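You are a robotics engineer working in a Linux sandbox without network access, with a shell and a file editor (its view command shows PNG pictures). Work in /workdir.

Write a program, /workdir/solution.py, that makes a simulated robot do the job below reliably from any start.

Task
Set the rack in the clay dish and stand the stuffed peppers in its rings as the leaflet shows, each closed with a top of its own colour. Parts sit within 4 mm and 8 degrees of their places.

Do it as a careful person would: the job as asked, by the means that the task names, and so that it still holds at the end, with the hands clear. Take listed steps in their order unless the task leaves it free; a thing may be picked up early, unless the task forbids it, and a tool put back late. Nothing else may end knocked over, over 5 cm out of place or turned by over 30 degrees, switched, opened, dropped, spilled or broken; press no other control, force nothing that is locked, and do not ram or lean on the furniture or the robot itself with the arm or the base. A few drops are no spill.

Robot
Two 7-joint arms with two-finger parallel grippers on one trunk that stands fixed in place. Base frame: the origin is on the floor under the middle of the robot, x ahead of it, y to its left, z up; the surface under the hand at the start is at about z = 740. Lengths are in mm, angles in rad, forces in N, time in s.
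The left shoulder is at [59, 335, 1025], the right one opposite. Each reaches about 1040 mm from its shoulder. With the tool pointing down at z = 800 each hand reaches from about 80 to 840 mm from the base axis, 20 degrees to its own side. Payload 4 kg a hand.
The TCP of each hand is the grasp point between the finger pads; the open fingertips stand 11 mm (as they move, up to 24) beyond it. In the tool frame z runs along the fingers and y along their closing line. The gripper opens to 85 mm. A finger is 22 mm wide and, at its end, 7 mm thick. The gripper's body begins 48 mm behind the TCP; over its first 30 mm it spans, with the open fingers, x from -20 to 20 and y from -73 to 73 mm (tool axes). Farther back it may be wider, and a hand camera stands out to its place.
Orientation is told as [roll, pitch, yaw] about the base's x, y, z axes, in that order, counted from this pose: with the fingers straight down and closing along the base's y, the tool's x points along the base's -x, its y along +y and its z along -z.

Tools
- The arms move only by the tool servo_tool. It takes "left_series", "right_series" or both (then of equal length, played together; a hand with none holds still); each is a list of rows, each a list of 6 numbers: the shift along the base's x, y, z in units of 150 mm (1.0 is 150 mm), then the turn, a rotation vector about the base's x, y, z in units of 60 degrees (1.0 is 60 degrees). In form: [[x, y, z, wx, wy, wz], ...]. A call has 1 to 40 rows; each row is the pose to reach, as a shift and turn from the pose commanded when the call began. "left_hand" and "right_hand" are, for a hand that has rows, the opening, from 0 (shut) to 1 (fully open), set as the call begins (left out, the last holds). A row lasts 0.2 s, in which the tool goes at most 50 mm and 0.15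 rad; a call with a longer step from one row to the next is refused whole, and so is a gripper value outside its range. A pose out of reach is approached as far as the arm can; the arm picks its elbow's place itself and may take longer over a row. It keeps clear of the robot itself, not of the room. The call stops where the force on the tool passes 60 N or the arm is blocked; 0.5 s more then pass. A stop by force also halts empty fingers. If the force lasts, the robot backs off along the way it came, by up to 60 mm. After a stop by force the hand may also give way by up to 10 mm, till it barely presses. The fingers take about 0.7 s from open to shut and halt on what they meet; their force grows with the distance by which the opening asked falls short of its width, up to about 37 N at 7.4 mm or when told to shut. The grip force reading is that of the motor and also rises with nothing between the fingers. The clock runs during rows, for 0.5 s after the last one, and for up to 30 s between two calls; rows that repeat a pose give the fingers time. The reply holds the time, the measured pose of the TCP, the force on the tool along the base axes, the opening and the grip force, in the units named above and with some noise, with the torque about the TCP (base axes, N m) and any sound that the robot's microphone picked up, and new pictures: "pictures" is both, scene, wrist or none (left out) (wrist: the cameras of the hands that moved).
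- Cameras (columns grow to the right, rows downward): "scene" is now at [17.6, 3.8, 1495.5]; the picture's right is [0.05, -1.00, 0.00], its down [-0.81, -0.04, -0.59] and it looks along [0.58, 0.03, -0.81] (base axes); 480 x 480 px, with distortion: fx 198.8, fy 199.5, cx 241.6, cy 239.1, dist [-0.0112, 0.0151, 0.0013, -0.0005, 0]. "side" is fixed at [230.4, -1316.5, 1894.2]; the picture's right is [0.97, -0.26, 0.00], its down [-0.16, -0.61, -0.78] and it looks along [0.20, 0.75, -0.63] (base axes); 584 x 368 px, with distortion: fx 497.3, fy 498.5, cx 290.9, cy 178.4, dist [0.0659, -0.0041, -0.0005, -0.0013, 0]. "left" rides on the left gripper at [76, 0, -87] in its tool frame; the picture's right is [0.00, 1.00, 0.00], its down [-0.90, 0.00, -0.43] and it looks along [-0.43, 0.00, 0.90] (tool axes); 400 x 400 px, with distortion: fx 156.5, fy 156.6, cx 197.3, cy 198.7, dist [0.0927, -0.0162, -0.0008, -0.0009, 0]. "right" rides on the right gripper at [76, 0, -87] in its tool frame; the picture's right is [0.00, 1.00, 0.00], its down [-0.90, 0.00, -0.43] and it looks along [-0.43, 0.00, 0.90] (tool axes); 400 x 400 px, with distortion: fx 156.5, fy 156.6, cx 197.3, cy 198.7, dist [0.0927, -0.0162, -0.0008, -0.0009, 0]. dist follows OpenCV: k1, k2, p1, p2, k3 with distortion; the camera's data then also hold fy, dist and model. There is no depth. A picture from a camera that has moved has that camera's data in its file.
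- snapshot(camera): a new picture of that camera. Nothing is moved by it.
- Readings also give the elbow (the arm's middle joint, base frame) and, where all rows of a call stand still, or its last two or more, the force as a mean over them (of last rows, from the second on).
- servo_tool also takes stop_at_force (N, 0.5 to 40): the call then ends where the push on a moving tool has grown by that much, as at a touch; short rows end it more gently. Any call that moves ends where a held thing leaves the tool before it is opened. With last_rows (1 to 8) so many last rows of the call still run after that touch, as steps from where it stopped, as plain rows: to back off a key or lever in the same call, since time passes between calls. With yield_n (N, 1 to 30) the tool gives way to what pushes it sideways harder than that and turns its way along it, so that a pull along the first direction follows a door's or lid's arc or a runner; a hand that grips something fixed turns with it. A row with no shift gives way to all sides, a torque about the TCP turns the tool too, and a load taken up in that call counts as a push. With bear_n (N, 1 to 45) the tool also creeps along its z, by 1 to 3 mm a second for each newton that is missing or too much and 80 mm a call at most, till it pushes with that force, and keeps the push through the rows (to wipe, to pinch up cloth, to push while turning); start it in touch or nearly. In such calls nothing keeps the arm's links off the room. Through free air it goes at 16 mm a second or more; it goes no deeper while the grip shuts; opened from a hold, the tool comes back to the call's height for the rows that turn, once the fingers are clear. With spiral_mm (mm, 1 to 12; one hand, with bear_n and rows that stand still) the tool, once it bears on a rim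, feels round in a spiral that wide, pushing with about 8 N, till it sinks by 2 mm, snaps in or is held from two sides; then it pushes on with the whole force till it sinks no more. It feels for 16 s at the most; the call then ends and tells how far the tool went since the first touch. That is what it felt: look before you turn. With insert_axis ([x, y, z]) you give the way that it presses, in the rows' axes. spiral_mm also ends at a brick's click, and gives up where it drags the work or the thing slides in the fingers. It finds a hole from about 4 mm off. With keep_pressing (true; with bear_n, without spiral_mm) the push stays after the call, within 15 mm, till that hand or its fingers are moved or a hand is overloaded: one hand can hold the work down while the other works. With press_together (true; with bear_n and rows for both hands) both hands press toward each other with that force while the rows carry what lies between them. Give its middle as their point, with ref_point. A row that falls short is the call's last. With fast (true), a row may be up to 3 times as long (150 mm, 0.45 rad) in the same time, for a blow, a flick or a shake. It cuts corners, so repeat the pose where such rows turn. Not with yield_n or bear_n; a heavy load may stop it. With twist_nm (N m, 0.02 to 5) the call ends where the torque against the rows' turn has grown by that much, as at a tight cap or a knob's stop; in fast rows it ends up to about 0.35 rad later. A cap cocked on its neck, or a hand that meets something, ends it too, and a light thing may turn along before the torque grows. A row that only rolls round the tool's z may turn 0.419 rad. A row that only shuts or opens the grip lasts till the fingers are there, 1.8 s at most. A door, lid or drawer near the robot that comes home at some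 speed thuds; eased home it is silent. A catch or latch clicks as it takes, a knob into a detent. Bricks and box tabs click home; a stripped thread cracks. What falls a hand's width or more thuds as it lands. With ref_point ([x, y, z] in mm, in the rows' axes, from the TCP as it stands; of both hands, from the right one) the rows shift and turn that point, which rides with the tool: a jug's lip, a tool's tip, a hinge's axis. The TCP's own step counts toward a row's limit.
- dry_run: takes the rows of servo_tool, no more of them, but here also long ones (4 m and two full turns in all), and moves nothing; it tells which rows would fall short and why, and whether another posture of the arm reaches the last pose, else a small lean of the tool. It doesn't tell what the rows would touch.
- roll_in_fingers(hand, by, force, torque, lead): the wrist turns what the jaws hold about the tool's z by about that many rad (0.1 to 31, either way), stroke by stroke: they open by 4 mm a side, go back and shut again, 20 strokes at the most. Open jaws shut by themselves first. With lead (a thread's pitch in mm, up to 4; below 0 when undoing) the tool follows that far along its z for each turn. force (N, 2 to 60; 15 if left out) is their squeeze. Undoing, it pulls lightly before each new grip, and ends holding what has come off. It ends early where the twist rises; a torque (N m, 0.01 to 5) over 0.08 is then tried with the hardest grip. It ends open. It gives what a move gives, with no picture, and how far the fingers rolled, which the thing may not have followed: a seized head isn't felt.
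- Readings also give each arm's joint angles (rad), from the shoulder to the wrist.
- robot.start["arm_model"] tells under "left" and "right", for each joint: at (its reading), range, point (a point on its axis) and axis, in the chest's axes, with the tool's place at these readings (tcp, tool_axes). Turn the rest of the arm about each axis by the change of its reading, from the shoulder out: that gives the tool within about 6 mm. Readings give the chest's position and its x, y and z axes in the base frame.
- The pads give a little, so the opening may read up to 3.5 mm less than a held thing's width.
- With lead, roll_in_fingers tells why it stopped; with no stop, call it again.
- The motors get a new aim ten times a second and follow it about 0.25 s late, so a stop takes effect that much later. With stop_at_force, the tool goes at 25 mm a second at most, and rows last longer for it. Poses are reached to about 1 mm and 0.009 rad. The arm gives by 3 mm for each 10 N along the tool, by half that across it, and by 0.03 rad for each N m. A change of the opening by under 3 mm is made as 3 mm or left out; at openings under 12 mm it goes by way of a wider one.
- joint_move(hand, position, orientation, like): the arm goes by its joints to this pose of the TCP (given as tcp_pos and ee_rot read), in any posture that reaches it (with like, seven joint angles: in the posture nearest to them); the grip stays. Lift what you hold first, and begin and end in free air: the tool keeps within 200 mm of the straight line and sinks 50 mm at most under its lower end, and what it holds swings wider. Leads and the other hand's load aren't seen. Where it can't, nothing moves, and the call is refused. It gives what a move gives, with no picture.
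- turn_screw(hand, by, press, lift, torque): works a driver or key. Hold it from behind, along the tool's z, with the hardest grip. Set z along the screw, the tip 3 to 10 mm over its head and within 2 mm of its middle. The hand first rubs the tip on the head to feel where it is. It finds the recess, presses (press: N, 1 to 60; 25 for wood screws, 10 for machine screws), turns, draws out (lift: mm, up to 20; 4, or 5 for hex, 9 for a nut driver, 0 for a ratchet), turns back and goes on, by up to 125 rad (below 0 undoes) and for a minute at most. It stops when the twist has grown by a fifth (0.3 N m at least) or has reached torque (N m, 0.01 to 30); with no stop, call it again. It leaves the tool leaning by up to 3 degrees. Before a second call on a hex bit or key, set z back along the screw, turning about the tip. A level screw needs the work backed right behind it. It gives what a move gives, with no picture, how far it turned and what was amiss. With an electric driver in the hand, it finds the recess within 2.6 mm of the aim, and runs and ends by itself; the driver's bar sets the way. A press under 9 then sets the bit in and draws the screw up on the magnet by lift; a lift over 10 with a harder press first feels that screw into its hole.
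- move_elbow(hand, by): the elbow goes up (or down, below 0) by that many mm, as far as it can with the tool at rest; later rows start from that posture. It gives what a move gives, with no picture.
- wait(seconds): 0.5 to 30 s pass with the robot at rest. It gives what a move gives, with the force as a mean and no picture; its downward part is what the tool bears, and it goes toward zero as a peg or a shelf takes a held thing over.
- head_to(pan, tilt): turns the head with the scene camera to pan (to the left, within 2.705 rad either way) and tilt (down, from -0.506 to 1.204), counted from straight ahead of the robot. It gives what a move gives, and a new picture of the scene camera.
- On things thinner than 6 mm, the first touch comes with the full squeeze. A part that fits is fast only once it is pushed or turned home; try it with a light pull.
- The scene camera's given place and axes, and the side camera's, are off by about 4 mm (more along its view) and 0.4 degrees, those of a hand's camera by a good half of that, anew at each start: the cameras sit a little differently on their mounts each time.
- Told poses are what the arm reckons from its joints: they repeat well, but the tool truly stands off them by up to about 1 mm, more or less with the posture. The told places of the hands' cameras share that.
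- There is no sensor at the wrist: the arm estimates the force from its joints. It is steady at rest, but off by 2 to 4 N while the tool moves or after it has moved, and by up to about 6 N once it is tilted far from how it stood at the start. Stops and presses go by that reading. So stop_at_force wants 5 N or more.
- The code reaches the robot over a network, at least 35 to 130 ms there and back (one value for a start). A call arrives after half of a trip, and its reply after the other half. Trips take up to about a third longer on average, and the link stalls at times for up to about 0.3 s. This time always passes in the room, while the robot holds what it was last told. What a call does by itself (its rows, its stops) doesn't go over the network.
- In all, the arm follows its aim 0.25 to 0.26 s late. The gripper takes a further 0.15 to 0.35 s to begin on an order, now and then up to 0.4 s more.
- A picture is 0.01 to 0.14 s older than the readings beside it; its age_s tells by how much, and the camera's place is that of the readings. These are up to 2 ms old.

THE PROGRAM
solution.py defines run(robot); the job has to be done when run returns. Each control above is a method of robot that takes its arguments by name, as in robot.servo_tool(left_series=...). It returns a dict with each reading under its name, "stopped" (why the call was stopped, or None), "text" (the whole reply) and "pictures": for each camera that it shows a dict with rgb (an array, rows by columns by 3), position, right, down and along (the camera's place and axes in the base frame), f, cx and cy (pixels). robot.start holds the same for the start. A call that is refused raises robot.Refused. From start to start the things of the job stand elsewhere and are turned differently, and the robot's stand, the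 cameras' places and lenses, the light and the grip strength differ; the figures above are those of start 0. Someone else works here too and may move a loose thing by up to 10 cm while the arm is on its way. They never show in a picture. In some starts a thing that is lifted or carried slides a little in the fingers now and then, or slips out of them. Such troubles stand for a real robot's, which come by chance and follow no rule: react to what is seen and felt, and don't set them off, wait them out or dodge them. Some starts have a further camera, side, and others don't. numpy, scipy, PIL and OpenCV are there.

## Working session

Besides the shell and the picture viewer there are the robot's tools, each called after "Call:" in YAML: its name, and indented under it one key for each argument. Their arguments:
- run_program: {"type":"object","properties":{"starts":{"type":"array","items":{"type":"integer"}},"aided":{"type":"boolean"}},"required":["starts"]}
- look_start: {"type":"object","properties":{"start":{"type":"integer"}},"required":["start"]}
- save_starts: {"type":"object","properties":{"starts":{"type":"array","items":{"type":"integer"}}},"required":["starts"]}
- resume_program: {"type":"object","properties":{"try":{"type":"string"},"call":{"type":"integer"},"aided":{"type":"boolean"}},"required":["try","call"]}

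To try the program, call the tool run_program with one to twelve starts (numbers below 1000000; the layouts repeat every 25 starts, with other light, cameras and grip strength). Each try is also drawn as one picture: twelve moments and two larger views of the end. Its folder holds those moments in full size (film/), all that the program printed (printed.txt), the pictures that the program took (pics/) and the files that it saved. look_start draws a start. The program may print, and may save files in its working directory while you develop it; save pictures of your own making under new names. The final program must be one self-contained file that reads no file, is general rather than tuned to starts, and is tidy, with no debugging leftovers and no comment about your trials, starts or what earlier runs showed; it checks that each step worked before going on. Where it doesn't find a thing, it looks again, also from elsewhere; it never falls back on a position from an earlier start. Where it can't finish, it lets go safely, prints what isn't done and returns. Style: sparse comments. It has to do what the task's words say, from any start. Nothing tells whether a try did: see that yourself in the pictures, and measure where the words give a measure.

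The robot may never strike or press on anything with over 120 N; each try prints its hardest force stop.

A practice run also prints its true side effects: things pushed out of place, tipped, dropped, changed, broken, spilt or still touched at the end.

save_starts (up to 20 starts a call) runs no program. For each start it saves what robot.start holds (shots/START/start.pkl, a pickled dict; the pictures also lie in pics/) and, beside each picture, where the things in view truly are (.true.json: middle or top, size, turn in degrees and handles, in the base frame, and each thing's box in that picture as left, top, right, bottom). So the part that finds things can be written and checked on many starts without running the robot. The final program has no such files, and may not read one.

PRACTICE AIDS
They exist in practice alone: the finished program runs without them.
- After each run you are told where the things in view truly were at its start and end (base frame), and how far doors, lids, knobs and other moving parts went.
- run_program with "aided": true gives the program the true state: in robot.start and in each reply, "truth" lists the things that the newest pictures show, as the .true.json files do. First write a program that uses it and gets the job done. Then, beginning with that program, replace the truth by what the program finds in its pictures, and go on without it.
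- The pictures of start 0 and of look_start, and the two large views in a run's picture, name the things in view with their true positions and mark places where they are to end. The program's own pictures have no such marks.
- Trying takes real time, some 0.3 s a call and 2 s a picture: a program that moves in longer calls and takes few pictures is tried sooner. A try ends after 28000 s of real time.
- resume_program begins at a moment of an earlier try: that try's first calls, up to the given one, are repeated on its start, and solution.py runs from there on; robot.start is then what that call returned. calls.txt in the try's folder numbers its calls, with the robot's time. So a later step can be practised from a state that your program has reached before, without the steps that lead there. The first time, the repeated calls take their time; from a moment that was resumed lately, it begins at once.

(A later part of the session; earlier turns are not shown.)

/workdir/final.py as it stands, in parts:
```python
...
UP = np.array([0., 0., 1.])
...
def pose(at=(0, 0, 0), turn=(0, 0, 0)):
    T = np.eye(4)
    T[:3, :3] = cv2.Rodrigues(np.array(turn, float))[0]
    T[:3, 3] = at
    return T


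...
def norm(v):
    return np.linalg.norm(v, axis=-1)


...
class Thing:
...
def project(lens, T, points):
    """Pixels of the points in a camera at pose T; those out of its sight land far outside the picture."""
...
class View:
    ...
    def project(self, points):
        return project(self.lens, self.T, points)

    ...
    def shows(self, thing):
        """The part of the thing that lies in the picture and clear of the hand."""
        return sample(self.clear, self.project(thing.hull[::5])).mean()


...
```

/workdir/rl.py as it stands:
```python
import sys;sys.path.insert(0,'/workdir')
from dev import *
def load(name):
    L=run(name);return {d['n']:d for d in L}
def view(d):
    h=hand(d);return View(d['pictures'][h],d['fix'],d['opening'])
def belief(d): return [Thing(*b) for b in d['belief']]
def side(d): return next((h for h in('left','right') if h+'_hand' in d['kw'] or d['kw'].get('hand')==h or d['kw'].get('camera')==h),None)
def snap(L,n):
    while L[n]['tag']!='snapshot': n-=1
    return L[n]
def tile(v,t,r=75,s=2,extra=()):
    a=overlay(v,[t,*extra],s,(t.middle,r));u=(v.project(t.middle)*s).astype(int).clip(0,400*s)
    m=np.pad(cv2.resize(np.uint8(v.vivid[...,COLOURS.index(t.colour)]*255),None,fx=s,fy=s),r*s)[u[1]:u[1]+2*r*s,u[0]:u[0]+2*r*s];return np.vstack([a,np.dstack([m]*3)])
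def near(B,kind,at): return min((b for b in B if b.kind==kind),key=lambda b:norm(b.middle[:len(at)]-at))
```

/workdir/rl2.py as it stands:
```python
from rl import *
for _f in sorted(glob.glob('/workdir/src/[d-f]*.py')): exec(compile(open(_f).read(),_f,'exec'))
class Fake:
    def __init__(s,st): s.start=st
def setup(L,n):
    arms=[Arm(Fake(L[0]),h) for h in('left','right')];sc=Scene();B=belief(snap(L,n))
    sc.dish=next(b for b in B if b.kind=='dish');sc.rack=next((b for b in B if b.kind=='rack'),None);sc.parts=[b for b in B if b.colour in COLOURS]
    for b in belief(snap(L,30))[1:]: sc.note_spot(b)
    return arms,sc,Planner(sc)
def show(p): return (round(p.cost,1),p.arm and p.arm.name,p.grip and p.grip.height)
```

```bash
cd /workdir && python ev.py 016 017 018 | cut -c1-120; grep -h "measure True clay dish" runs/01[678]*/log.txt | cut -c1-100
```

```text
016_start7 rack [2.  1.  6.5] max p-dish 3.1 p-rack 1.4 t-p 2.2 t-dish 3.8 tilt 0.0 z 830.0-830.0 end real 636.45 ['77']
016_start2 rack [2.  0.  6.5] max p-dish 3.2 p-rack 2.0 t-p 2.0 t-dish 3.2 tilt 0.0 z 830.0-830.0 end real 674.27 ['457'
017_start6 rack [0.  0.  6.5] max p-dish 2.1 p-rack 2.1 t-p 2.2 t-dish 2.8 tilt 0.0 z 830.0-830.0 end real 686.35 []
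017_start10 rack [1.  0.  6.5] max p-dish 2.7 p-rack 1.7 t-p 2.2 t-dish 2.3 tilt 0.0 z 830.0-830.0 end real 700.07 []
017_start8 rack [ 0.  -1.   6.5] max p-dish 2.9 p-rack 1.7 t-p 2.2 t-dish 2.8 tilt 0.0 z 830.0-830.0 end real 671.01 []
017_start4 rack [0.  2.  6.5] max p-dish 3.6 p-rack 2.1 t-p 3.2 t-dish 4.7 tilt 0.0 z 830.0-830.0 end real 726.33 []
017_start1 rack [0.  2.  6.5] max p-dish 2.8 p-rack 2.0 t-p 2.2 t-dish 2.5 tilt 0.0 z 830.0-830.0 end real 746.14 ['25']
017_start11 rack [ 1.  -1.   6.5] max p-dish 2.2 p-rack 1.7 t-p 2.8 t-dish 3.7 tilt 0.0 z 830.0-830.0 end real 942.20 ['
018_start30 rack [1.  2.  6.5] max p-dish 3.4 p-rack 1.8 t-p 1.4 t-dish 4.2 tilt 0.0 z 830.0-830.0 end real 924.67 ['37'
018_start25 rack [1.  0.  6.5] max p-dish 1.8 p-rack 2.1 t-p 2.2 t-dish 3.2 tilt 0.0 z 830.0-830.0 end real 1098.97 ['37
mean [ 0.57  0.7  -0.23  0.2   0.11 -0.53  0.69  0.17] sd [1.11 1.22 0.86 0.86 0.78 1.09 1.35 1.63]
[21] measure True clay dish at [652.  74. 772.] tilt 0 err [ 1.6 -1.4 -0. ] true tilt 0
[21] measure True clay dish at [651.  75. 772.] tilt 0 err [ 0.6 -0.4 -0. ] true tilt 0
[21] measure True clay dish at [650. 124. 772.] tilt 0 err [ 0.  -0.9  0. ] true tilt 0
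[47] measure True clay dish at [650. 124. 772.] tilt 0 err [ 0.2 -0.8  0. ] true tilt 0
[21] measure True clay dish at [674. -33. 772.] tilt 0 err [ 0.7 -1.  -0. ] true tilt 0
[21] measure True clay dish at [652. 175. 772.] tilt 0 err [ 1.6 -0.3 -0. ] true tilt 0
[21] measure True clay dish at [652.  61. 772.] tilt 0 err [ 0.6  0.8 -0. ] true tilt 0
[21] measure True clay dish at [650. 174. 772.] tilt 0 err [-0.  -0.9 -0. ] true tilt 0
[21] measure True clay dish at [654. 139. 772.] tilt 0 err [ 1. -0. -0.] true tilt 0
[21] measure True clay dish at [650.  74. 772.] tilt 0 err [ 0.3 -0.7 -0. ] true tilt 0
[21] measure True clay dish at [707.  60. 772.] tilt 0 err [ 1.8 -0.5 -0. ] true tilt 0
[58] measure True clay dish at [704.  59. 772.] tilt 0 err [-1.4 -0.5 -0. ] true tilt 0
```

View /workdir/runs/018_start30/film.png

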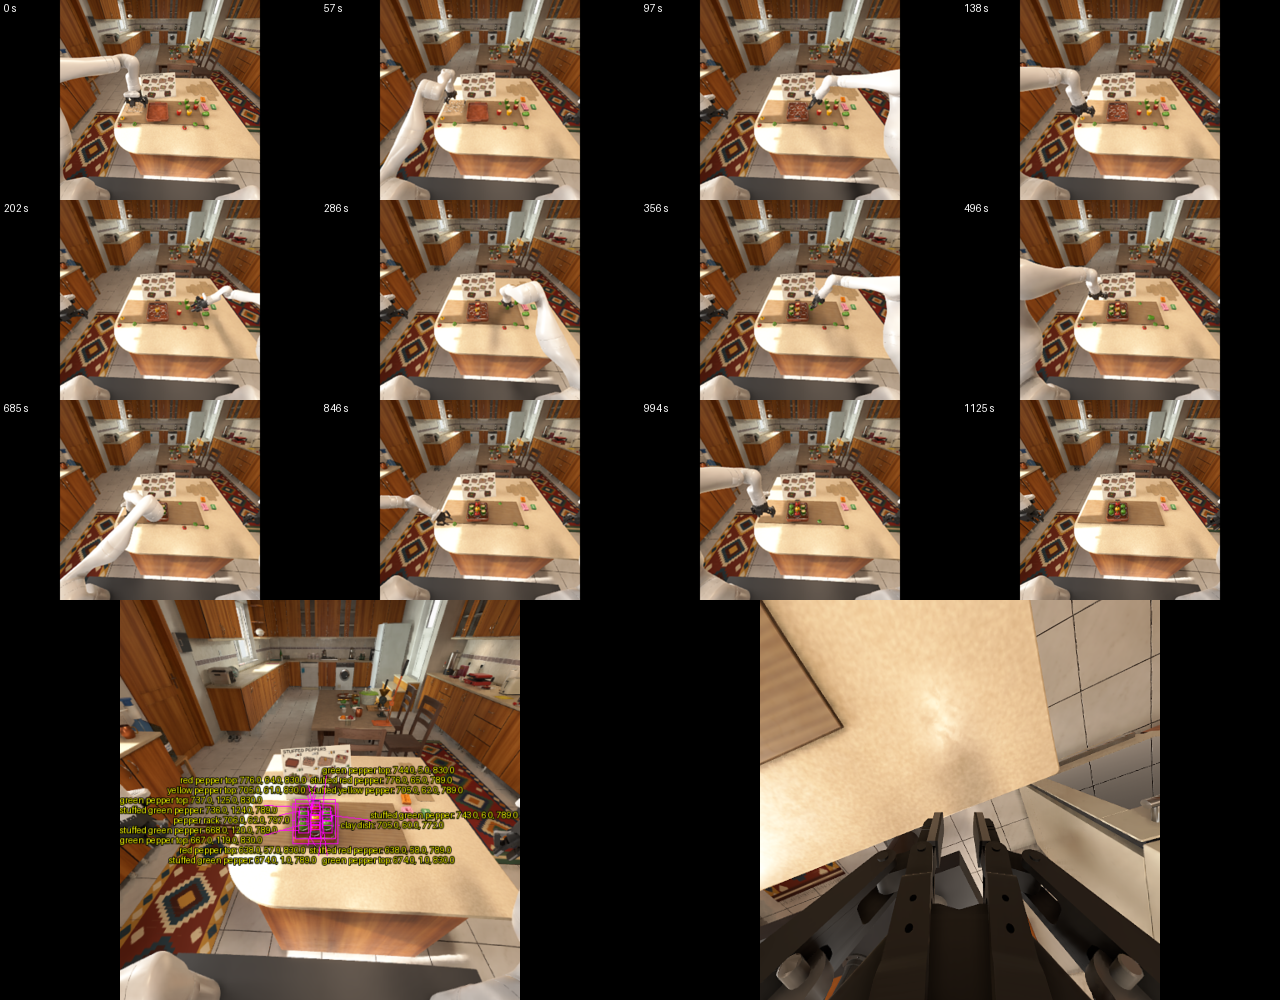

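Call:
run_program:
  starts: [28,34,36,27,32,29]
  aided: true

```text
start 28: the program ran to its end; ended at 968 s after 605 calls; force stops 0; side effects: none; picture: runs/019_start28/film.png
truly, at the start (base frame, mm): clay dish middle [650.0, 75.0, 772.0], turned -90.0 degrees; pepper rack middle [733.0, 363.0, 790.0], turned -90.0 degrees; stuffed yellow pepper middle [645.0, -109.0, 782.0], turned 75.0 degrees; yellow pepper top middle [506.0, 452.0, 763.0], turned -26.0 degrees; stuffed red pepper middle [838.0, -305.0, 782.0], turned -97.0 degrees; red pepper top middle [539.0, -311.0, 769.0], turned 169.0 degrees; stuffed red pepper middle [725.0, -295.0, 782.0], turned -16.0 degrees; red pepper top middle [487.0, 257.0, 757.0], turned -33.0 degrees; stuffed green pepper middle [725.0, -125.0, 782.0], turned 21.0 degrees; green pepper top middle [630.0, -390.0, 757.0], turned 12.0 degrees; stuffed green pepper middle [643.0, -295.0, 782.0], turned 58.0 degrees; green pepper top middle [475.0, 56.0, 757.0], turned 90.0 degrees; stuffed green pepper middle [725.0, -210.0, 782.0], turned 95.0 degrees; green pepper top middle [535.0, 356.0, 769.0], turned 142.0 degrees; stuffed green pepper middle [809.0, -168.0, 782.0], turned -144.0 degrees; green pepper top middle [816.0, -93.0, 769.0], turned 107.0 degrees
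truly, at the end (base frame, mm): clay dish middle [650.0, 75.0, 772.0], turned -90.0 degrees; pepper rack middle [649.0, 75.0, 797.0], turned -90.0 degrees; stuffed yellow pepper middle [649.0, 74.0, 789.0], turned 92.0 degrees; yellow pepper top middle [649.0, 74.0, 830.0], turned -154.0 degrees; stuffed red pepper middle [650.0, 6.0, 789.0], turned -37.0 degrees; red pepper top middle [650.0, 5.0, 830.0], turned 135.0 degrees; stuffed red pepper middle [648.0, 144.0, 789.0], turned 112.0 degrees; red pepper top middle [648.0, 143.0, 830.0], turned -42.0 degrees; stuffed green pepper middle [590.0, 109.0, 789.0], turned 34.0 degrees; green pepper top middle [708.0, 109.0, 830.0], turned -19.0 degrees; stuffed green pepper middle [708.0, 109.0, 789.0], turned 135.0 degrees; green pepper top middle [591.0, 108.0, 830.0], turned 92.0 degrees; stuffed green pepper middle [592.0, 40.0, 789.0], turned 120.0 degrees; green pepper top middle [707.0, 41.0, 830.0], turned 29.0 degrees; stuffed green pepper middle [708.0, 41.0, 789.0], turned -141.0 degrees; green pepper top middle [591.0, 39.0, 830.0], turned 149.0 degrees
Looking again: the red pepper is not in the fingers.
Looking again: the green top has moved.

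start 34: the program ran to its end; ended at 1294 s after 852 calls; force stops 0; side effects: none; picture: runs/019_start34/film.png
truly, at the start (base frame, mm): clay dish middle [650.0, 175.0, 772.0], turned -90.0 degrees; pepper rack middle [733.0, 463.0, 790.0], turned -90.0 degrees; stuffed yellow pepper middle [817.0, -208.0, 782.0], turned -69.0 degrees; yellow pepper top middle [491.0, 327.0, 757.0], turned 71.0 degrees; stuffed red pepper middle [648.0, -98.0, 782.0], turned 174.0 degrees; red pepper top middle [499.0, -194.0, 760.0], turned -152.0 degrees; stuffed red pepper middle [734.0, -211.0, 782.0], turned -147.0 degrees; red pepper top middle [598.0, 448.0, 769.0], turned -14.0 degrees; stuffed green pepper middle [716.0, -42.0, 782.0], turned -94.0 degrees; green pepper top middle [477.0, 47.0, 757.0], turned 126.0 degrees; stuffed green pepper middle [643.0, -195.0, 782.0], turned 58.0 degrees; green pepper top middle [476.0, -83.0, 757.0], turned 121.0 degrees; stuffed green pepper middle [725.0, -110.0, 782.0], turned 95.0 degrees; green pepper top middle [525.0, 550.0, 769.0], turned 145.0 degrees; stuffed green pepper middle [807.0, -110.0, 782.0], turned 132.0 degrees; green pepper top middle [807.0, -25.0, 769.0], turned -132.0 degrees
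truly, at the end (base frame, mm): clay dish middle [650.0, 175.0, 772.0], turned -90.0 degrees; pepper rack middle [650.0, 175.0, 797.0], turned -90.0 degrees; stuffed yellow pepper middle [650.0, 176.0, 789.0], turned -46.0 degrees; yellow pepper top middle [649.0, 174.0, 830.0], turned 8.0 degrees; stuffed red pepper middle [650.0, 244.0, 789.0], turned 117.0 degrees; red pepper top middle [651.0, 106.0, 830.0], turned -127.0 degrees; stuffed red pepper middle [651.0, 107.0, 789.0], turned 166.0 degrees; red pepper top middle [651.0, 243.0, 830.0], turned -18.0 degrees; stuffed green pepper middle [591.0, 208.0, 789.0], turned -41.0 degrees; green pepper top middle [593.0, 207.0, 830.0], turned 111.0 degrees; stuffed green pepper middle [710.0, 211.0, 789.0], turned 150.0 degrees; green pepper top middle [593.0, 140.0, 830.0], turned 148.0 degrees; stuffed green pepper middle [591.0, 141.0, 789.0], turned 162.0 degrees; green pepper top middle [710.0, 209.0, 830.0], turned 33.0 degrees; stuffed green pepper middle [710.0, 143.0, 789.0], turned 112.0 degrees; green pepper top middle [710.0, 141.0, 830.0], turned -124.0 degrees
Looking again: the wire rack has moved.
Looking again: the green pepper is not in the fingers.
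Looking again: the green pepper is not in the fingers.
Looking again: the green pepper is not in the fingers.
Looking again: the yellow top is not in the fingers.
Looking again: the green top is not in the fingers.
Looking again: the green top is not in the fingers.

start 36: the program ran to its end; ended at 1293 s after 874 calls; force stops 0; side effects: none; picture: runs/019_start36/film.png
truly, at the start (base frame, mm): clay dish middle [650.0, 175.0, 772.0], turned -90.0 degrees; pepper rack middle [733.0, 463.0, 790.0], turned -90.0 degrees; stuffed yellow pepper middle [643.0, -110.0, 782.0], turned -90.0 degrees; yellow pepper top middle [526.0, 351.0, 769.0], turned -96.0 degrees; stuffed red pepper middle [649.0, 1.0, 782.0], turned 172.0 degrees; red pepper top middle [502.0, -182.0, 760.0], turned -23.0 degrees; stuffed red pepper middle [725.0, -195.0, 782.0], turned -16.0 degrees; red pepper top middle [502.0, 505.0, 762.0], turned -114.0 degrees; stuffed green pepper middle [725.0, -25.0, 782.0], turned 21.0 degrees; green pepper top middle [475.0, 183.0, 757.0], turned 157.0 degrees; stuffed green pepper middle [638.0, -218.0, 782.0], turned -113.0 degrees; green pepper top middle [482.0, -6.0, 757.0], turned -168.0 degrees; stuffed green pepper middle [725.0, -110.0, 782.0], turned 95.0 degrees; green pepper top middle [585.0, 577.0, 769.0], turned 161.0 degrees; stuffed green pepper middle [844.0, -206.0, 782.0], turned -102.0 degrees; green pepper top middle [816.0, -44.0, 769.0], turned -54.0 degrees
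truly, at the end (base frame, mm): clay dish middle [650.0, 175.0, 772.0], turned -90.0 degrees; pepper rack middle [648.0, 173.0, 797.0], turned -89.0 degrees; stuffed yellow pepper middle [650.0, 173.0, 789.0], turned 45.0 degrees; yellow pepper top middle [649.0, 171.0, 830.0], turned -113.0 degrees; stuffed red pepper middle [648.0, 241.0, 789.0], turned -48.0 degrees; red pepper top middle [649.0, 103.0, 830.0], turned -11.0 degrees; stuffed red pepper middle [649.0, 105.0, 789.0], turned -49.0 degrees; red pepper top middle [647.0, 242.0, 830.0], turned 143.0 degrees; stuffed green pepper middle [709.0, 139.0, 789.0], turned -95.0 degrees; green pepper top middle [589.0, 207.0, 830.0], turned 135.0 degrees; stuffed green pepper middle [591.0, 140.0, 789.0], turned -47.0 degrees; green pepper top middle [591.0, 140.0, 830.0], turned 164.0 degrees; stuffed green pepper middle [590.0, 208.0, 789.0], turned 109.0 degrees; green pepper top middle [708.0, 207.0, 830.0], turned 126.0 degrees; stuffed green pepper middle [708.0, 208.0, 789.0], turned -93.0 degrees; green pepper top middle [710.0, 140.0, 830.0], turned 176.0 degrees
Looking again: the yellow pepper is not in the fingers.
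Looking again: the green pepper is not in the fingers.
Looking again: the green pepper is not in the fingers.
Looking again: the green pepper is not in the fingers.
Looking again: the place for the green pepper is not as it was.
Looking again: the green top is not in the fingers.

start 27: the program ran to its end; ended at 2399 s after 1535 calls; force stops 0; side effects: none; picture: runs/019_start27/film.png
truly, at the start (base frame, mm): clay dish middle [650.0, 75.0, 772.0], turned -90.0 degrees; pepper rack middle [733.0, 363.0, 790.0], turned -90.0 degrees; stuffed yellow pepper middle [643.0, -210.0, 782.0], turned -90.0 degrees; yellow pepper top middle [557.0, 266.0, 769.0], turned 81.0 degrees; stuffed red pepper middle [654.0, -96.0, 782.0], turned -94.0 degrees; red pepper top middle [597.0, -380.0, 757.0], turned 96.0 degrees; stuffed red pepper middle [769.0, -332.0, 782.0], turned -1.0 degrees; red pepper top middle [502.0, 348.0, 762.0], turned 68.0 degrees; stuffed green pepper middle [725.0, -125.0, 782.0], turned 21.0 degrees; green pepper top middle [502.0, -278.0, 760.0], turned -46.0 degrees; stuffed green pepper middle [685.0, -329.0, 782.0], turned -170.0 degrees; green pepper top middle [475.0, -188.0, 757.0], turned -21.0 degrees; stuffed green pepper middle [705.0, -239.0, 782.0], turned 1.0 degrees; green pepper top middle [505.0, 471.0, 763.0], turned 87.0 degrees; stuffed green pepper middle [831.0, -217.0, 782.0], turned -16.0 degrees; green pepper top middle [792.0, -80.0, 769.0], turned -7.0 degrees
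truly, at the end (base frame, mm): clay dish middle [650.0, 75.0, 772.0], turned -90.0 degrees; pepper rack middle [649.0, 75.0, 797.0], turned -90.0 degrees; stuffed yellow pepper middle [649.0, 74.0, 789.0], turned -107.0 degrees; yellow pepper top middle [648.0, 74.0, 830.0], turned 1.0 degrees; stuffed red pepper middle [650.0, 142.0, 789.0], turned 117.0 degrees; red pepper top middle [586.0, -73.0, 765.0], turned -79.0 degrees; stuffed red pepper middle [650.0, 8.0, 789.0], turned 71.0 degrees; red pepper top middle [650.0, 141.0, 830.0], turned -48.0 degrees; stuffed green pepper middle [591.0, 110.0, 789.0], turned 36.0 degrees; green pepper top middle [709.0, 40.0, 830.0], turned -154.0 degrees; stuffed green pepper middle [709.0, 40.0, 789.0], turned 163.0 degrees; green pepper top middle [591.0, 41.0, 830.0], turned 22.0 degrees; stuffed green pepper middle [727.0, -127.0, 782.0], turned -13.0 degrees; green pepper top middle [505.0, 471.0, 762.0], turned 87.0 degrees; stuffed green pepper middle [590.0, 41.0, 789.0], turned 8.0 degrees; green pepper top middle [589.0, 109.0, 830.0], turned 60.0 degrees
Looking again: the red pepper is not in the fingers.
Looking again: the green pepper is not where it was.
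Looking again: the green pepper is not where it was.
Looking again: the left arm did not get there.
Looking again: the red top is not in the fingers.
Looking again: the right arm did not get there.
Looking again: the red top is not where it was.
Looking again: the right arm did not get there.
Looking again: the left arm did not get there.
Looking again: the green top is not where it was.
Looking again: the left arm did not get there.
Looking again: the right arm did not get there.
Looking again: the green top is not in the fingers.
Looking again: the left arm did not get there.
Looking again: the green top is not in the fingers.
Looking again: the left arm did not get there.
Looking again: the right arm did not get there.
Not done: stand a green pepper in ring 7.
Not done: close the red pepper in ring 3.
Not done: close the green pepper in ring 7.

start 32: the program ran to its end; ended at 1272 s after 838 calls; force stops 0; side effects: none; picture: runs/019_start32/film.png
truly, at the start (base frame, mm): clay dish middle [650.0, 75.0, 772.0], turned -90.0 degrees; pepper rack middle [782.0, 409.0, 784.0], turned -179.0 degrees; stuffed yellow pepper middle [643.0, -210.0, 782.0], turned -90.0 degrees; yellow pepper top middle [535.0, 333.0, 769.0], turned -54.0 degrees; stuffed red pepper middle [643.0, -125.0, 782.0], turned -53.0 degrees; red pepper top middle [532.0, -353.0, 763.0], turned 168.0 degrees; stuffed red pepper middle [719.0, -326.0, 782.0], turned -89.0 degrees; red pepper top middle [469.0, 245.0, 757.0], turned 15.0 degrees; stuffed green pepper middle [821.0, -326.0, 782.0], turned 5.0 degrees; green pepper top middle [481.0, -60.0, 757.0], turned -63.0 degrees; stuffed green pepper middle [643.0, -295.0, 782.0], turned 58.0 degrees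; green pepper top middle [488.0, -249.0, 757.0], turned 37.0 degrees; stuffed green pepper middle [725.0, -210.0, 782.0], turned 95.0 degrees; green pepper top middle [491.0, 447.0, 757.0], turned -161.0 degrees; stuffed green pepper middle [839.0, -253.0, 782.0], turned -123.0 degrees; green pepper top middle [813.0, -153.0, 769.0], turned -31.0 degrees
truly, at the end (base frame, mm): clay dish middle [650.0, 75.0, 772.0], turned -90.0 degrees; pepper rack middle [650.0, 76.0, 797.0], turned 90.0 degrees; stuffed yellow pepper middle [651.0, 77.0, 789.0], turned 76.0 degrees; yellow pepper top middle [649.0, 77.0, 830.0], turned -146.0 degrees; stuffed red pepper middle [650.0, 7.0, 789.0], turned -80.0 degrees; red pepper top middle [603.0, 225.0, 765.0], turned -162.0 degrees; stuffed red pepper middle [650.0, 143.0, 789.0], turned -1.0 degrees; red pepper top middle [651.0, 6.0, 830.0], turned -95.0 degrees; stuffed green pepper middle [592.0, 42.0, 789.0], turned 29.0 degrees; green pepper top middle [708.0, 110.0, 830.0], turned -148.0 degrees; stuffed green pepper middle [591.0, 109.0, 789.0], turned 67.0 degrees; green pepper top middle [592.0, 43.0, 830.0], turned 142.0 degrees; stuffed green pepper middle [709.0, 40.0, 789.0], turned 79.0 degrees; green pepper top middle [593.0, 109.0, 830.0], turned 160.0 degrees; stuffed green pepper middle [708.0, 110.0, 789.0], turned -117.0 degrees; green pepper top middle [709.0, 40.0, 830.0], turned 31.0 degrees
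Looking again: the yellow pepper is not in the fingers.
Looking again: the green pepper is not where it was.
Looking again: the red top is not in the fingers.
Looking again: the red top is not in the fingers.
Looking again: the right arm did not get there.
Looking again: the red top is not where it was.
Looking again: the right arm did not get there.
Looking again: the left arm did not get there.
Not done: close the red pepper in ring 3.

start 29: the program ran to its end; ended at 901 s after 588 calls; force stops 0; side effects: none; picture: runs/019_start29/film.png
truly, at the start (base frame, mm): clay dish middle [651.0, 60.0, 772.0], turned -174.0 degrees; pepper rack middle [733.0, 313.0, 790.0], turned -90.0 degrees; stuffed yellow pepper middle [643.0, -260.0, 782.0], turned -90.0 degrees; yellow pepper top middle [471.0, 164.0, 757.0], turned 2.0 degrees; stuffed red pepper middle [643.0, -175.0, 782.0], turned -53.0 degrees; red pepper top middle [498.0, -392.0, 760.0], turned 69.0 degrees; stuffed red pepper middle [685.0, -358.0, 782.0], turned -143.0 degrees; red pepper top middle [553.0, 366.0, 769.0], turned -27.0 degrees; stuffed green pepper middle [725.0, -175.0, 782.0], turned 21.0 degrees; green pepper top middle [531.0, -182.0, 769.0], turned 96.0 degrees; stuffed green pepper middle [807.0, -381.0, 782.0], turned -126.0 degrees; green pepper top middle [468.0, -311.0, 757.0], turned -147.0 degrees; stuffed green pepper middle [725.0, -260.0, 782.0], turned 95.0 degrees; green pepper top middle [475.0, 261.0, 757.0], turned -51.0 degrees; stuffed green pepper middle [827.0, -291.0, 782.0], turned 168.0 degrees; green pepper top middle [807.0, -175.0, 769.0], turned -132.0 degrees
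truly, at the end (base frame, mm): clay dish middle [651.0, 60.0, 772.0], turned -174.0 degrees; pepper rack middle [651.0, 61.0, 797.0], turned -174.0 degrees; stuffed yellow pepper middle [652.0, 62.0, 789.0], turned -108.0 degrees; yellow pepper top middle [651.0, 62.0, 830.0], turned -103.0 degrees; stuffed red pepper middle [719.0, 69.0, 789.0], turned -3.0 degrees; red pepper top middle [584.0, 53.0, 830.0], turned -121.0 degrees; stuffed red pepper middle [584.0, 54.0, 789.0], turned -114.0 degrees; red pepper top middle [720.0, 68.0, 830.0], turned -128.0 degrees; stuffed green pepper middle [678.0, 123.0, 789.0], turned 72.0 degrees; green pepper top middle [611.0, 116.0, 830.0], turned 98.0 degrees; stuffed green pepper middle [693.0, 6.0, 789.0], turned -122.0 degrees; green pepper top middle [691.0, 6.0, 830.0], turned -39.0 degrees; stuffed green pepper middle [611.0, 116.0, 789.0], turned 153.0 degrees; green pepper top middle [678.0, 124.0, 830.0], turned 27.0 degrees; stuffed green pepper middle [624.0, -2.0, 789.0], turned -74.0 degrees; green pepper top middle [624.0, -2.0, 830.0], turned -109.0 degrees
Looking again: the green pepper is not in the fingers.
Looking again: the green pepper is not in the fingers.
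```

```bash
cd /workdir; python ev.py 019 | cut -c1-130; grep -E "###|!!!|aside|NOT THERE|STOPPED|REFUSED|update|FAIL" runs/019_start32/log.txt | cut -c1-190
```

```text
019_start29 rack [0.  1.  6.5] max p-dish 2.2 p-rack 1.8 t-p 2.0 t-dish 2.0 tilt 0.0 z 830.0-830.0 end real 834.56 ['204', '273']
019_start28 rack [-1.   0.   6.5] max p-dish 2.1 p-rack 2.4 t-p 1.4 t-dish 2.2 tilt 0.0 z 830.0-830.0 end real 908.86 ['117', '427
019_start32 rack [0.  1.  6.5] max p-dish 2.2 p-rack 1.8 t-p 94.5 t-dish 94.2 tilt 120.0 z 765.0-830.0 end real 1148.56 ['64', '25
019_start34 rack [0.  0.  6.5] max p-dish 2.3 p-rack 2.3 t-p 2.2 t-dish 3.1 tilt 0.0 z 830.0-830.0 end real 1196.77 ['28', '167', 
019_start36 rack [-2.  -2.   6.5] max p-dish 3.1 p-rack 2.8 t-p 2.2 t-dish 4.1 tilt 0.0 z 830.0-830.0 end real 1224.00 ['65', '222
019_start27 rack [-1.   0.   6.5] max p-dish 69.2 p-rack 69.2 t-p 103.2 t-dish 102.1 tilt 120.0 z 765.0-830.0 end real 1937.57 ['1
mean [-0.1   0.03  0.57  0.06 -0.05 -0.54 -0.15 -0.51] sd [0.9  1.19 0.81 0.96 0.99 0.84 1.26 1.39]
[15] update 8 16 missing {} real t 78.48
[62] ### TEST DROP yellow pepper [631.2  62.8 906.9]
[64] !!! SETBACK the yellow pepper is not in the fingers
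[89] update 10 16 missing {} real t 170.72
[239] track FAIL 1 0.17 0.47 green pepper at [528.  92. 884.] tilt 29 err [9.7 2.4 2.8] true tilt 1
[239] track FAIL 1 0.35 0.26 green pepper at [511.  88. 883.] tilt 29 err [-7.1 -2.1  2.2] true tilt 1
[239] track FAIL 1 0.07 0.33 green pepper at [532.  94. 887.] tilt 46 err [13.7  3.5  6.2] true tilt 1
[239] track FAIL 1 0.32 0.21 green pepper at [507.  87. 886.] tilt 46 err [-11.4  -3.2   5.3] true tilt 1
[253] track FAIL 2 0.48 0.44 green pepper at [ 823. -327.  782.] tilt 0 err [ 29.4 -48.8  -0. ] true tilt 0
[253] measure FAIL green pepper at [ 823. -326.  784.] tilt 2 err [ 28.9 -47.9   2.3] true tilt 0
[253] !!! SETBACK the green pepper is not where it was
[278] update 10 16 missing {} real t 436.13
[397] ### TEST DROP red top [580.7 -11.8 896.7]
[399] !!! SETBACK the red top is not in the fingers
[424] update 10 16 missing {} real t 623.06
[441] ### TEST DROP red top [594.4 202.3 911.4]
[443] !!! SETBACK the red top is not in the fingers
[468] update 10 15 missing {('top', 'red'): 1} real t 681.26
[482] go NOT THERE [561.6  32.7 928. ] [531.1 124.3 927.1] .1, -349.0, 1208.9]|chest position: [0.1, -0.0, 1024.8]|chest axes: [[1.0, 0.0, 0.0], [0.0, 1.0, 0.0], [0.0, 0.0, 1.0]]|head pan, t
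[482] !!! SETBACK the right arm did not get there
[484] go NOT THERE [563.8  30.9 980.6] [561.6  32.7 990. ] .0, -345.8, 1272.2]|chest position: [0.1, -0.0, 1024.8]|chest axes: [[1.0, 0.0, 0.0], [0.0, 1.0, 0.0], [0.0, 0.0, 1.0]]|head pan, t
[509] update 10 15 missing {('top', 'red'): 1} real t 735.82
[540] update 24 16 missing {} real t 773.08
[548] track FAIL 2 0.33 0.56 red top at [905. 189. 785.] tilt 122 err [301.6 -35.6  20. ] true tilt 120
[548] measure FAIL red top at [905. 189. 780.] tilt 117 err [301.8 -36.4  15.5] true tilt 120
[548] !!! SETBACK the red top is not where it was
[573] update 10 15 missing {('top', 'red'): 1} real t 810.79
[587] go NOT THERE [563.5  32.7 928.8] [530.8 125.8 927.1] .9, -348.1, 1221.9]|chest position: [0.1, -0.0, 1024.8]|chest axes: [[1.0, 0.0, 0.0], [0.0, 1.0, 0.0], [0.0, 0.0, 1.0]]|head pan, t
[587] !!! SETBACK the right arm did not get there
[589] go NOT THERE [565.3  31.9 970.2] [563.5  32.7 990. ] .0, -345.9, 1251.1]|chest position: [0.1, -0.0, 1024.8]|chest axes: [[1.0, 0.0, 0.0], [0.0, 1.0, 0.0], [0.0, 0.0, 1.0]]|head pan, t
[614] update 10 15 missing {('top', 'red'): 1} real t 856.04
[628] go NOT THERE [541.5  25.1 944.9] [537.5  12.4 944.2] .0, -339.1, 1431.0]|chest position: [0.1, -0.0, 1024.8]|chest axes: [[1.0, 0.0, 0.0], [0.0, 1.0, 0.0], [0.0, 0.0, 1.0]]|head pan, t
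[628] !!! SETBACK the left arm did not get there
[630] go NOT THERE [541.3  25.4 955.7] [541.5  25.1 990. ] .0, -339.1, 1431.0]|chest position: [0.1, -0.0, 1024.8]|chest axes: [[1.0, 0.0, 0.0], [0.0, 1.0, 0.0], [0.0, 0.0, 1.0]]|head pan, t
[655] update 10 15 missing {('top', 'red'): 1} real t 901.81
[686] update 24 15 missing {('top', 'red'): 1} real t 941.03
[837] update 4 15 missing {('top', 'red'): 1} real t 1144.48
```

```bash
cd /workdir && grep -E "###|!!!|aside|NOT THERE|STOPPED|REFUSED|update|measure FAIL" runs/019_start27/log.txt | cut -c1-150
```

```text
[15] update 8 15 missing {('top', 'green'): 1} real t 71.72
[36] update 18 16 missing {} real t 106.35
[111] ### TEST DROP red pepper [644.  -37.9 906.6]
[113] !!! SETBACK the red pepper is not in the fingers
[138] update 10 16 missing {} real t 232.38
[309] measure FAIL green pepper at [ 474. -179.  739.] tilt 148 err [-231.5   60.2  -42.7] true tilt 0
[309] !!! SETBACK the green pepper is not where it was
[334] update 10 16 missing {} real t 502.28
[341] measure FAIL green pepper at [ 475. -187.  765.] tilt 2 err [-230.    51.5  -17.5] true tilt 0
[341] !!! SETBACK the green pepper is not where it was
[366] update 10 15 missing {('pepper', 'green'): 1} real t 537.03
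[396] go NOT THERE [544.7  26.5 930.6] [540.7  16.3 931.4] 9, -383.9, 1435.2]|chest position: [-0.0, -0.1, 1024.9]|chest axes: [[1.0, 0.0, 0.0], [0.0,
[396] !!! SETBACK the left arm did not get there
[398] go NOT THERE [544.8  27.8 956.1] [544.7  26.5 990. ] 9, -383.9, 1435.2]|chest position: [-0.0, -0.1, 1024.9]|chest axes: [[1.0, 0.0, 0.0], [0.0,
[423] update 10 15 missing {('pepper', 'green'): 1} real t 599.24
[454] update 24 15 missing {('pepper', 'green'): 1} real t 636.30
[547] ### TEST DROP red top [ 584.  -119.2  894.5]
[549] !!! SETBACK the red top is not in the fingers
[574] update 10 14 missing {('pepper', 'green'): 1, ('top', 'red'): 1} real t 786.50
[604] go NOT THERE [561.   33.7 927.3] [530.7 125.6 927.2] 9, -348.8, 1216.1]|chest position: [-0.0, -0.1, 1024.9]|chest axes: [[1.0, 0.0, 0.0], [0.0,
[604] !!! SETBACK the right arm did not get there
[606] go NOT THERE [562.1  32.4 969.5] [561.   33.7 990. ] 9, -346.8, 1240.8]|chest position: [-0.0, -0.1, 1024.9]|chest axes: [[1.0, 0.0, 0.0], [0.0,
[631] update 10 14 missing {('pepper', 'green'): 1, ('top', 'red'): 1} real t 851.70
[662] update 24 15 missing {('pepper', 'green'): 1} real t 892.75
[670] measure FAIL red top at [915. 210. 780.] tilt 114 err [264.9  69.2 -50.1] true tilt 0
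[670] !!! SETBACK the red top is not where it was
[695] update 10 14 missing {('pepper', 'green'): 1, ('top', 'red'): 1} real t 934.35
[709] go NOT THERE [560.6  33.4 928.1] [530.  125.8 927.2] 0, -348.0, 1210.0]|chest position: [-0.0, -0.1, 1024.9]|chest axes: [[1.0, 0.0, 0.0], [0.0,
[709] !!! SETBACK the right arm did not get there
[736] update 10 14 missing {('pepper', 'green'): 1, ('top', 'red'): 1} real t 985.66
[750] go NOT THERE [540.3  24.5 944.6] [537.2  12.3 944.3] 1, -340.9, 1431.1]|chest position: [-0.0, -0.1, 1024.9]|chest axes: [[1.0, 0.0, 0.0], [0.0,
[750] !!! SETBACK the left arm did not get there
[752] go NOT THERE [541.3  25.  960.5] [540.3  24.5 990. ] 1, -340.9, 1431.1]|chest position: [-0.0, -0.1, 1024.9]|chest axes: [[1.0, 0.0, 0.0], [0.0,
[777] update 10 14 missing {('pepper', 'green'): 1, ('top', 'red'): 1} real t 1037.28
[808] update 24 14 missing {('pepper', 'green'): 1, ('top', 'red'): 1} real t 1079.77
[853] measure FAIL green top at [ 700. -232.  779.] tilt 31 err [197.6  45.7  19. ] true tilt 12
[853] !!! SETBACK the green top is not where it was
[878] update 10 14 missing {('pepper', 'green'): 1, ('top', 'red'): 1} real t 1174.53
[892] go NOT THERE [540.   25.4 944.7] [537.2  13.1 944.3] 9, -289.0, 1409.9]|chest position: [-0.0, -0.1, 1024.9]|chest axes: [[1.0, 0.0, 0.0], [0.0,
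[892] !!! SETBACK the left arm did not get there
[894] go NOT THERE [540.5  27.2 967.3] [540.   25.4 990. ] 9, -289.0, 1409.9]|chest position: [-0.0, -0.1, 1024.9]|chest axes: [[1.0, 0.0, 0.0], [0.0,
[919] update 10 14 missing {('pepper', 'green'): 1, ('top', 'red'): 1} real t 1225.74
[933] go NOT THERE [562.1  33.2 927.8] [530.4 125.9 927.2] 1, -346.9, 1232.9]|chest position: [-0.0, -0.1, 1024.9]|chest axes: [[1.0, 0.0, 0.0], [0.0,
[933] !!! SETBACK the right arm did not get there
[960] update 10 15 missing {('top', 'red'): 1} real t 1273.61
[991] update 24 15 missing {('top', 'red'): 1} real t 1313.39
[1196] ### TEST DROP green top [ 477.8 -158.3  858.5]
[1198] !!! SETBACK the green top is not in the fingers
[1223] update 10 15 missing {('top', 'red'): 1} real t 1579.42
[1237] go NOT THERE [540.6  24.8 944.4] [537.1  12.5 944.3] 0, -357.1, 1433.9]|chest position: [-0.0, -0.1, 1024.9]|chest axes: [[1.0, 0.0, 0.0], [0.0
[1237] !!! SETBACK the left arm did not get there
[1239] go NOT THERE [540.8  26.  967.6] [540.6  24.8 990. ] 0, -357.1, 1433.9]|chest position: [-0.0, -0.1, 1024.9]|chest axes: [[1.0, 0.0, 0.0], [0.0
[1264] update 10 15 missing {('top', 'red'): 1} real t 1624.46
[1295] update 24 15 missing {('top', 'red'): 1} real t 1661.71
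[1352] ### TEST DROP green top [ 553.7 -140.6  877.1]
[1354] !!! SETBACK the green top is not in the fingers
[1379] update 10 15 missing {('top', 'red'): 1} real t 1765.92
[1393] go NOT THERE [540.2  25.2 944.7] [537.3  12.6 944.6] 0, -297.8, 1415.9]|chest position: [-0.0, -0.1, 1024.9]|chest axes: [[1.0, 0.0, 0.0], [0.0
[1393] !!! SETBACK the left arm did not get there
[1395] go NOT THERE [541.6  26.7 967.4] [540.2  25.2 990. ] 0, -297.8, 1415.9]|chest position: [-0.0, -0.1, 1024.9]|chest axes: [[1.0, 0.0, 0.0], [0.0
[1420] update 10 15 missing {('top', 'red'): 1} real t 1809.09
[1434] go NOT THERE [560.2  33.5 927.4] [530.1 125.9 927.4] 0, -349.1, 1220.1]|chest position: [-0.0, -0.1, 1024.9]|chest axes: [[1.0, 0.0, 0.0], [0.0
[1434] !!! SETBACK the right arm did not get there
[1436] go NOT THERE [561.3  32.3 979.8] [560.2  33.5 990. ] 0, -345.1, 1270.0]|chest position: [-0.0, -0.1, 1024.9]|chest axes: [[1.0, 0.0, 0.0], [0.0
[1461] update 10 15 missing {('top', 'red'): 1} real t 1851.88
[1492] update 24 15 missing {('top', 'red'): 1} real t 1887.75
[1534] update 4 15 missing {('top', 'red'): 1} real t 1934.42
```

```bash
cd /workdir && python - <<'E'
from rl2 import *
L=load('019_start32')
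for n in (478,479,480,481,482,484,626,627,628):
    d=L[n];print(n,d['tag'],d['kw'])
    if d['tag']!='snapshot':
        for h in('left','right'): print('   ',h,d[h+'_tcp_pos'],d[h+'_ee_rot'],d[h+'_joint angles'])
        print('   ',[l[:400] for l in d['text'].split('\n') if not l.startswith(('left_','right_','t:','chest','head'))])
print({k:v for k,v in L[0]['arm_model']['right'].items() if k=='range'})
E
```

```text
478 snapshot {'camera': 'right'}
479 servo_tool {}
    left [400.2, 559.3, 1000.7] [0.0, 0.103, -2.741] [-1.004, 0.258, -0.49, 1.754, 0.122, 1.059, 0.077]
    right [587.7, -44.1, 928.4] [0.002, 0.448, -1.932] [2.765, -1.087, 1.67, 1.548, 1.044, 1.047, 0.094]
    ["right joints allow a turn about the tool's z of: [3.84, -3.142]"]
480 snapshot {'camera': 'right'}
481 servo_tool {}
    left [400.2, 559.3, 1000.7] [0.0, 0.103, -2.741] [-1.004, 0.258, -0.49, 1.754, 0.122, 1.059, 0.077]
    right [561.7, 33.0, 928.2] [-0.005, 0.372, -2.489] [3.06, -1.133, 1.581, 1.532, 1.401, 1.316, -0.829]
    ['right hand out of reach, approached as far as the arm can: row 6 (row 6: joint 1 at its end (1 is at the shoulder); short by 16.0 mm and 0.105 rad)', "right joints allow a turn about the tool's z of: [2.269, -3.84]"]
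482 wait {'seconds': 1}
    left [400.2, 559.3, 1000.6] [0.0, 0.103, -2.741] [-1.004, 0.258, -0.49, 1.754, 0.122, 1.059, 0.077]
    right [561.6, 32.7, 928.0] [-0.003, 0.372, -2.487] [3.06, -1.133, 1.583, 1.532, 1.401, 1.316, -0.827]
    []
484 wait {'seconds': 1}
    left [400.2, 559.3, 1000.6] [0.0, 0.103, -2.741] [-1.004, 0.258, -0.49, 1.754, 0.122, 1.059, 0.077]
    right [563.8, 30.9, 980.6] [-0.01, 0.377, -2.498] [3.06, -0.958, 1.691, 1.449, 1.185, 1.244, -0.716]
    []
626 snapshot {'camera': 'left'}
627 servo_tool {}
    left [541.6, 25.1, 944.9] [0.012, 0.119, 2.695] [3.063, -1.059, 1.646, 1.37, 1.134, 1.515, -0.834]
    right [400.7, -559.2, 1000.0] [0.002, 0.101, 2.74] [-0.019, 0.255, 0.745, 1.787, -0.232, 1.079, 0.44]
    ['left hand out of reach, approached as far as the arm can: row 6 (row 6: joint 1 at its end (1 is at the shoulder); short by 12.0 mm and 0.035 rad)', "left joints allow a turn about the tool's z of: [3.84, -2.094]"]
628 wait {'seconds': 1}
    left [541.5, 25.1, 944.9] [0.012, 0.119, 2.695] [3.063, -1.059, 1.646, 1.37, 1.134, 1.515, -0.834]
    right [400.7, -559.2, 1000.0] [0.002, 0.101, 2.74] [-0.019, 0.255, 0.745, 1.787, -0.232, 1.079, 0.44]
    []
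{'range': [[-3.05433, 3.05433], [-2.19911, 2.19911], [-3.05433, 3.05433], [0.03491, 2.53073], [-3.05433, 3.05433], [-2.04204, 2.04204], [-3.05433, 3.05433]]}
```

```bash
cd /workdir && python - <<'E'
from rl2 import *
L=load('019_start32')
for n in list(range(444,480)):
    d=L[n]
    if d['tag']!='snapshot' and (n>=455):
        h='right';print(n,d['tag'],d[h+'_tcp_pos'],d[h+'_ee_rot'],d[h+'_joint angles'],d[h+'_elbow'])
print(L[0]['arm_model']['right'])
E
```

```text
456 servo_tool [400.1, -559.4, 1001.0] [-0.004, 0.098, 2.747] [0.271, 0.374, 1.206, 1.789, -0.436, 1.161, 0.667] [216.1, -297.0, 1413.9]
457 servo_tool [400.1, -559.4, 1001.1] [-0.004, 0.098, 2.747] [0.269, 0.374, 1.206, 1.789, -0.436, 1.161, 0.667] [216.1, -297.0, 1413.9]
458 servo_tool [449.7, -258.9, 1001.1] [-0.002, 0.096, -3.138] [1.079, 0.305, 1.152, 1.829, -0.319, 1.107, 0.176] [130.0, -217.6, 1424.1]
460 servo_tool [638.8, -200.1, 1000.8] [-0.004, 0.444, 3.142] [0.904, 0.574, 1.011, 1.576, -0.613, 0.841, 0.241] [211.0, -152.0, 1375.0]
462 servo_tool [618.9, -399.9, 1001.1] [-0.005, 0.45, -3.138] [0.44, 0.452, 0.89, 1.689, -0.698, 0.82, 0.73] [232.9, -257.0, 1400.8]
464 servo_tool [586.8, -43.5, 927.8] [0.002, 0.445, -1.93] [0.581, 0.621, 0.421, 1.532, -0.791, 0.909, 1.41] [270.1, -198.9, 1365.9]
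466 servo_tool [530.7, 123.4, 927.7] [0.0, 0.451, -3.133] [1.436, 0.916, 1.075, 1.311, -0.597, 0.946, -0.457] [113.9, 2.9, 1277.0]
468 servo_tool [530.5, 124.8, 990.4] [0.0, 0.451, -3.133] [1.433, 0.859, 1.124, 1.201, -0.552, 1.094, -0.476] [112.9, -12.1, 1295.2]
469 servo_tool [329.8, -120.1, 1001.1] [-0.004, -0.003, -3.14] [1.71, 0.269, 1.319, 1.895, -0.286, 1.192, -0.29] [53.9, -211.9, 1429.1]
471 servo_tool [329.8, -420.8, 1000.5] [-0.009, -0.002, -3.14] [1.431, -0.471, 1.326, 2.039, 0.471, 1.264, -0.284] [43.9, -515.0, 1402.1]
473 servo_tool [519.1, -539.8, 1001.0] [0.002, 0.297, -3.136] [1.759, -0.707, 1.717, 1.681, 0.761, 1.1, -0.161] [122.9, -591.1, 1349.1]
475 servo_tool [739.0, -381.5, 1001.6] [-0.005, 0.599, -3.142] [2.405, -0.792, 2.012, 1.461, 1.049, 0.815, -0.595] [289.0, -517.9, 1323.9]
477 servo_tool [719.7, -91.5, 1001.5] [-0.002, 0.597, -3.138] [3.058, -0.81, 2.133, 1.326, 1.218, 1.033, -1.112] [361.0, -340.0, 1319.1]
479 servo_tool [587.7, -44.1, 928.4] [0.002, 0.448, -1.932] [2.765, -1.087, 1.67, 1.548, 1.044, 1.047, 0.094] [407.9, -455.0, 1226.1]
{'at': [-0.16424, 0.30194, -0.80076, 1.42209, 0.21625, 1.50727, 2.51432], 'range': [[-3.05433, 3.05433], [-2.19911, 2.19911], [-3.05433, 3.05433], [0.03491, 2.53073], [-3.05433, 3.05433], [-2.04204, 2.04204], [-3.05433, 3.05433]], 'point': [[60.0, -330.0, -128.4], [59.1, -335.3, 0.0], [119.8, -351.8, 200.9], [177.9, -356.9, 403.1], [342.7, -229.8, 391.3], [428.2, -167.6, 384.6], [428.2, -167.5, 217.1]], 'axis': [[0.0, 0.0, 1.0], [0.1634, 0.9866, 0.0], [-0.2933, 0.0486, -0.9548], [-0.5625, 0.7988, 0.2134], [-0.808, -0.5858, 0.0632], [-0.587, 0.8096, -0.0007], [-0.0006, 0.0004, 1.0]], 'slides': [False, False, False, False, False, False, False], 'tcp': [428.3, -167.5, 75.1], 'tool_axes': [[-1.0, -0.0001, -0.0006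], [-0.0001, 1.0, -0.0004], [0.0006, -0.0004, -1.0]]}
```

```bash
cd /workdir && python - <<'E'
from rl2 import *
for name,rng,at in (('019_start32',range(510,541),(603,225,765)),('019_start27',range(632,663),(586,-73,765))):
    L=load(name)
    T=[]
    ns=[n for n in range(rng[0]-25,rng[-1]) if L[n]['tag']=='snapshot']
    for n in ns:
        v=view(L[n]);th=Thing('top','red',pose(np.array(at)-10*UP))
        if v.shows(th)>.5: T.append((norm(v.eye-at),n,tile(v,th,40,2)))
    T.sort(key=lambda t:t[0]);print([(int(a),n) for a,n,_ in T])
    cv2.imwrite(f'pics/b_{name}.png',np.hstack([t[2] for t in T[:8]]))
a=[cv2.imread(f'pics/b_019_start{k}.png') for k in(32,27)];w=min(x.shape[1] for x in a);cv2.imwrite('pics/b.png',np.vstack([x[:,:w] for x in a]))
E
```

```text
[(278, 506), (279, 521), (280, 539), (296, 496), (341, 500), (352, 502), (362, 537), (363, 508), (363, 523), (364, 494), (389, 504), (464, 515)]
[(277, 659), (278, 616), (281, 630), (282, 645), (338, 661), (339, 618), (363, 628), (363, 643), (382, 610), (449, 624), (477, 614)]
```

View /workdir/pics/b.png

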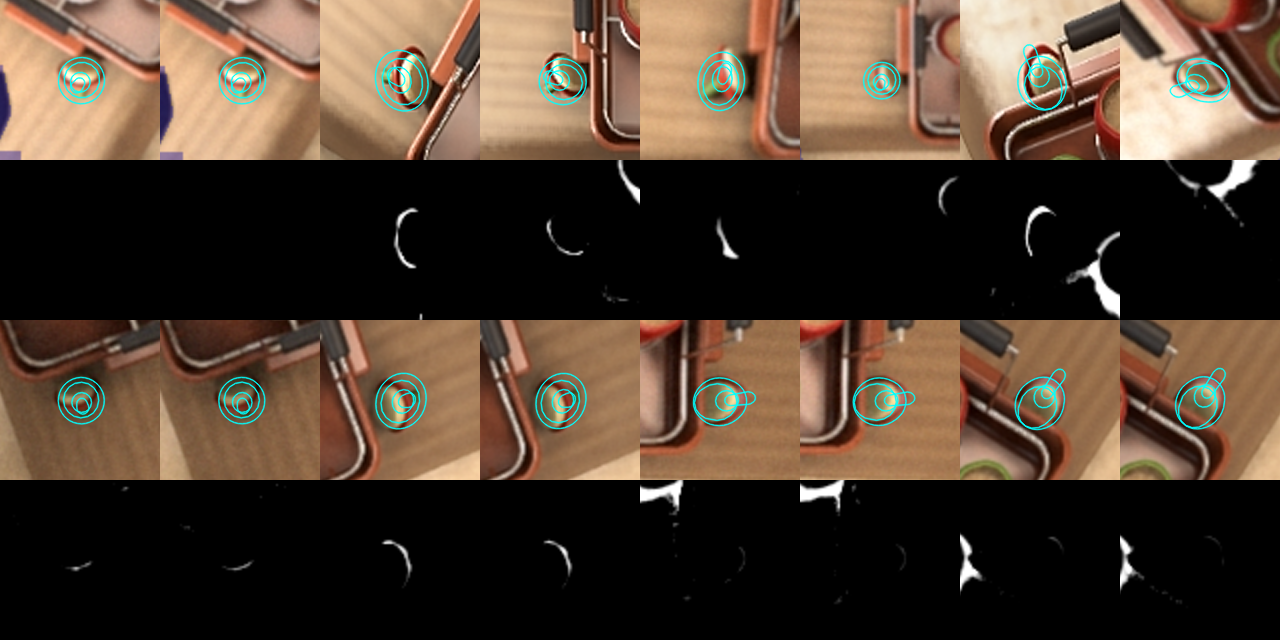

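```bash
cd /workdir && python - <<'E'
from rl2 import *
rows=[]
for name,ns,at in (('019_start32',(506,539,496,500,508,494),(603,225,765)),('019_start27',(659,630,661,628,610,624),(586,-73,765))):
    L=load(name);R=[]
    for n in ns:
        v=view(L[n]);u=np.round(v.project(np.array(at,float))).astype(int);im=np.pad(v.lens['rgb'][...,::-1],((20,20),(20,20),(0,0)))[u[1]:u[1]+40,u[0]:u[0]+40]
        R.append(cv2.resize(im,None,fx=5,fy=5,interpolation=cv2.INTER_CUBIC))
    rows.append(np.hstack(R));print([t for t in L[ns[0]]['truth'] if norm(np.array(t['centre'])-at)<5])
cv2.imwrite('pics/b.png',np.vstack(rows))
E
```

```text
[{'name': 'red pepper top', 'centre': [603.0, 225.0, 765.0], 'size': [42.0, 42.0, 35.0], 'yaw': -162.0, 'tilt': 120, 'foot_top_z': [734.0, 796.0]}]
[{'name': 'red pepper top', 'centre': [586.0, -73.0, 765.0], 'size': [42.0, 42.0, 35.0], 'yaw': -79.0, 'tilt': 120, 'foot_top_z': [736.0, 794.0]}]
```

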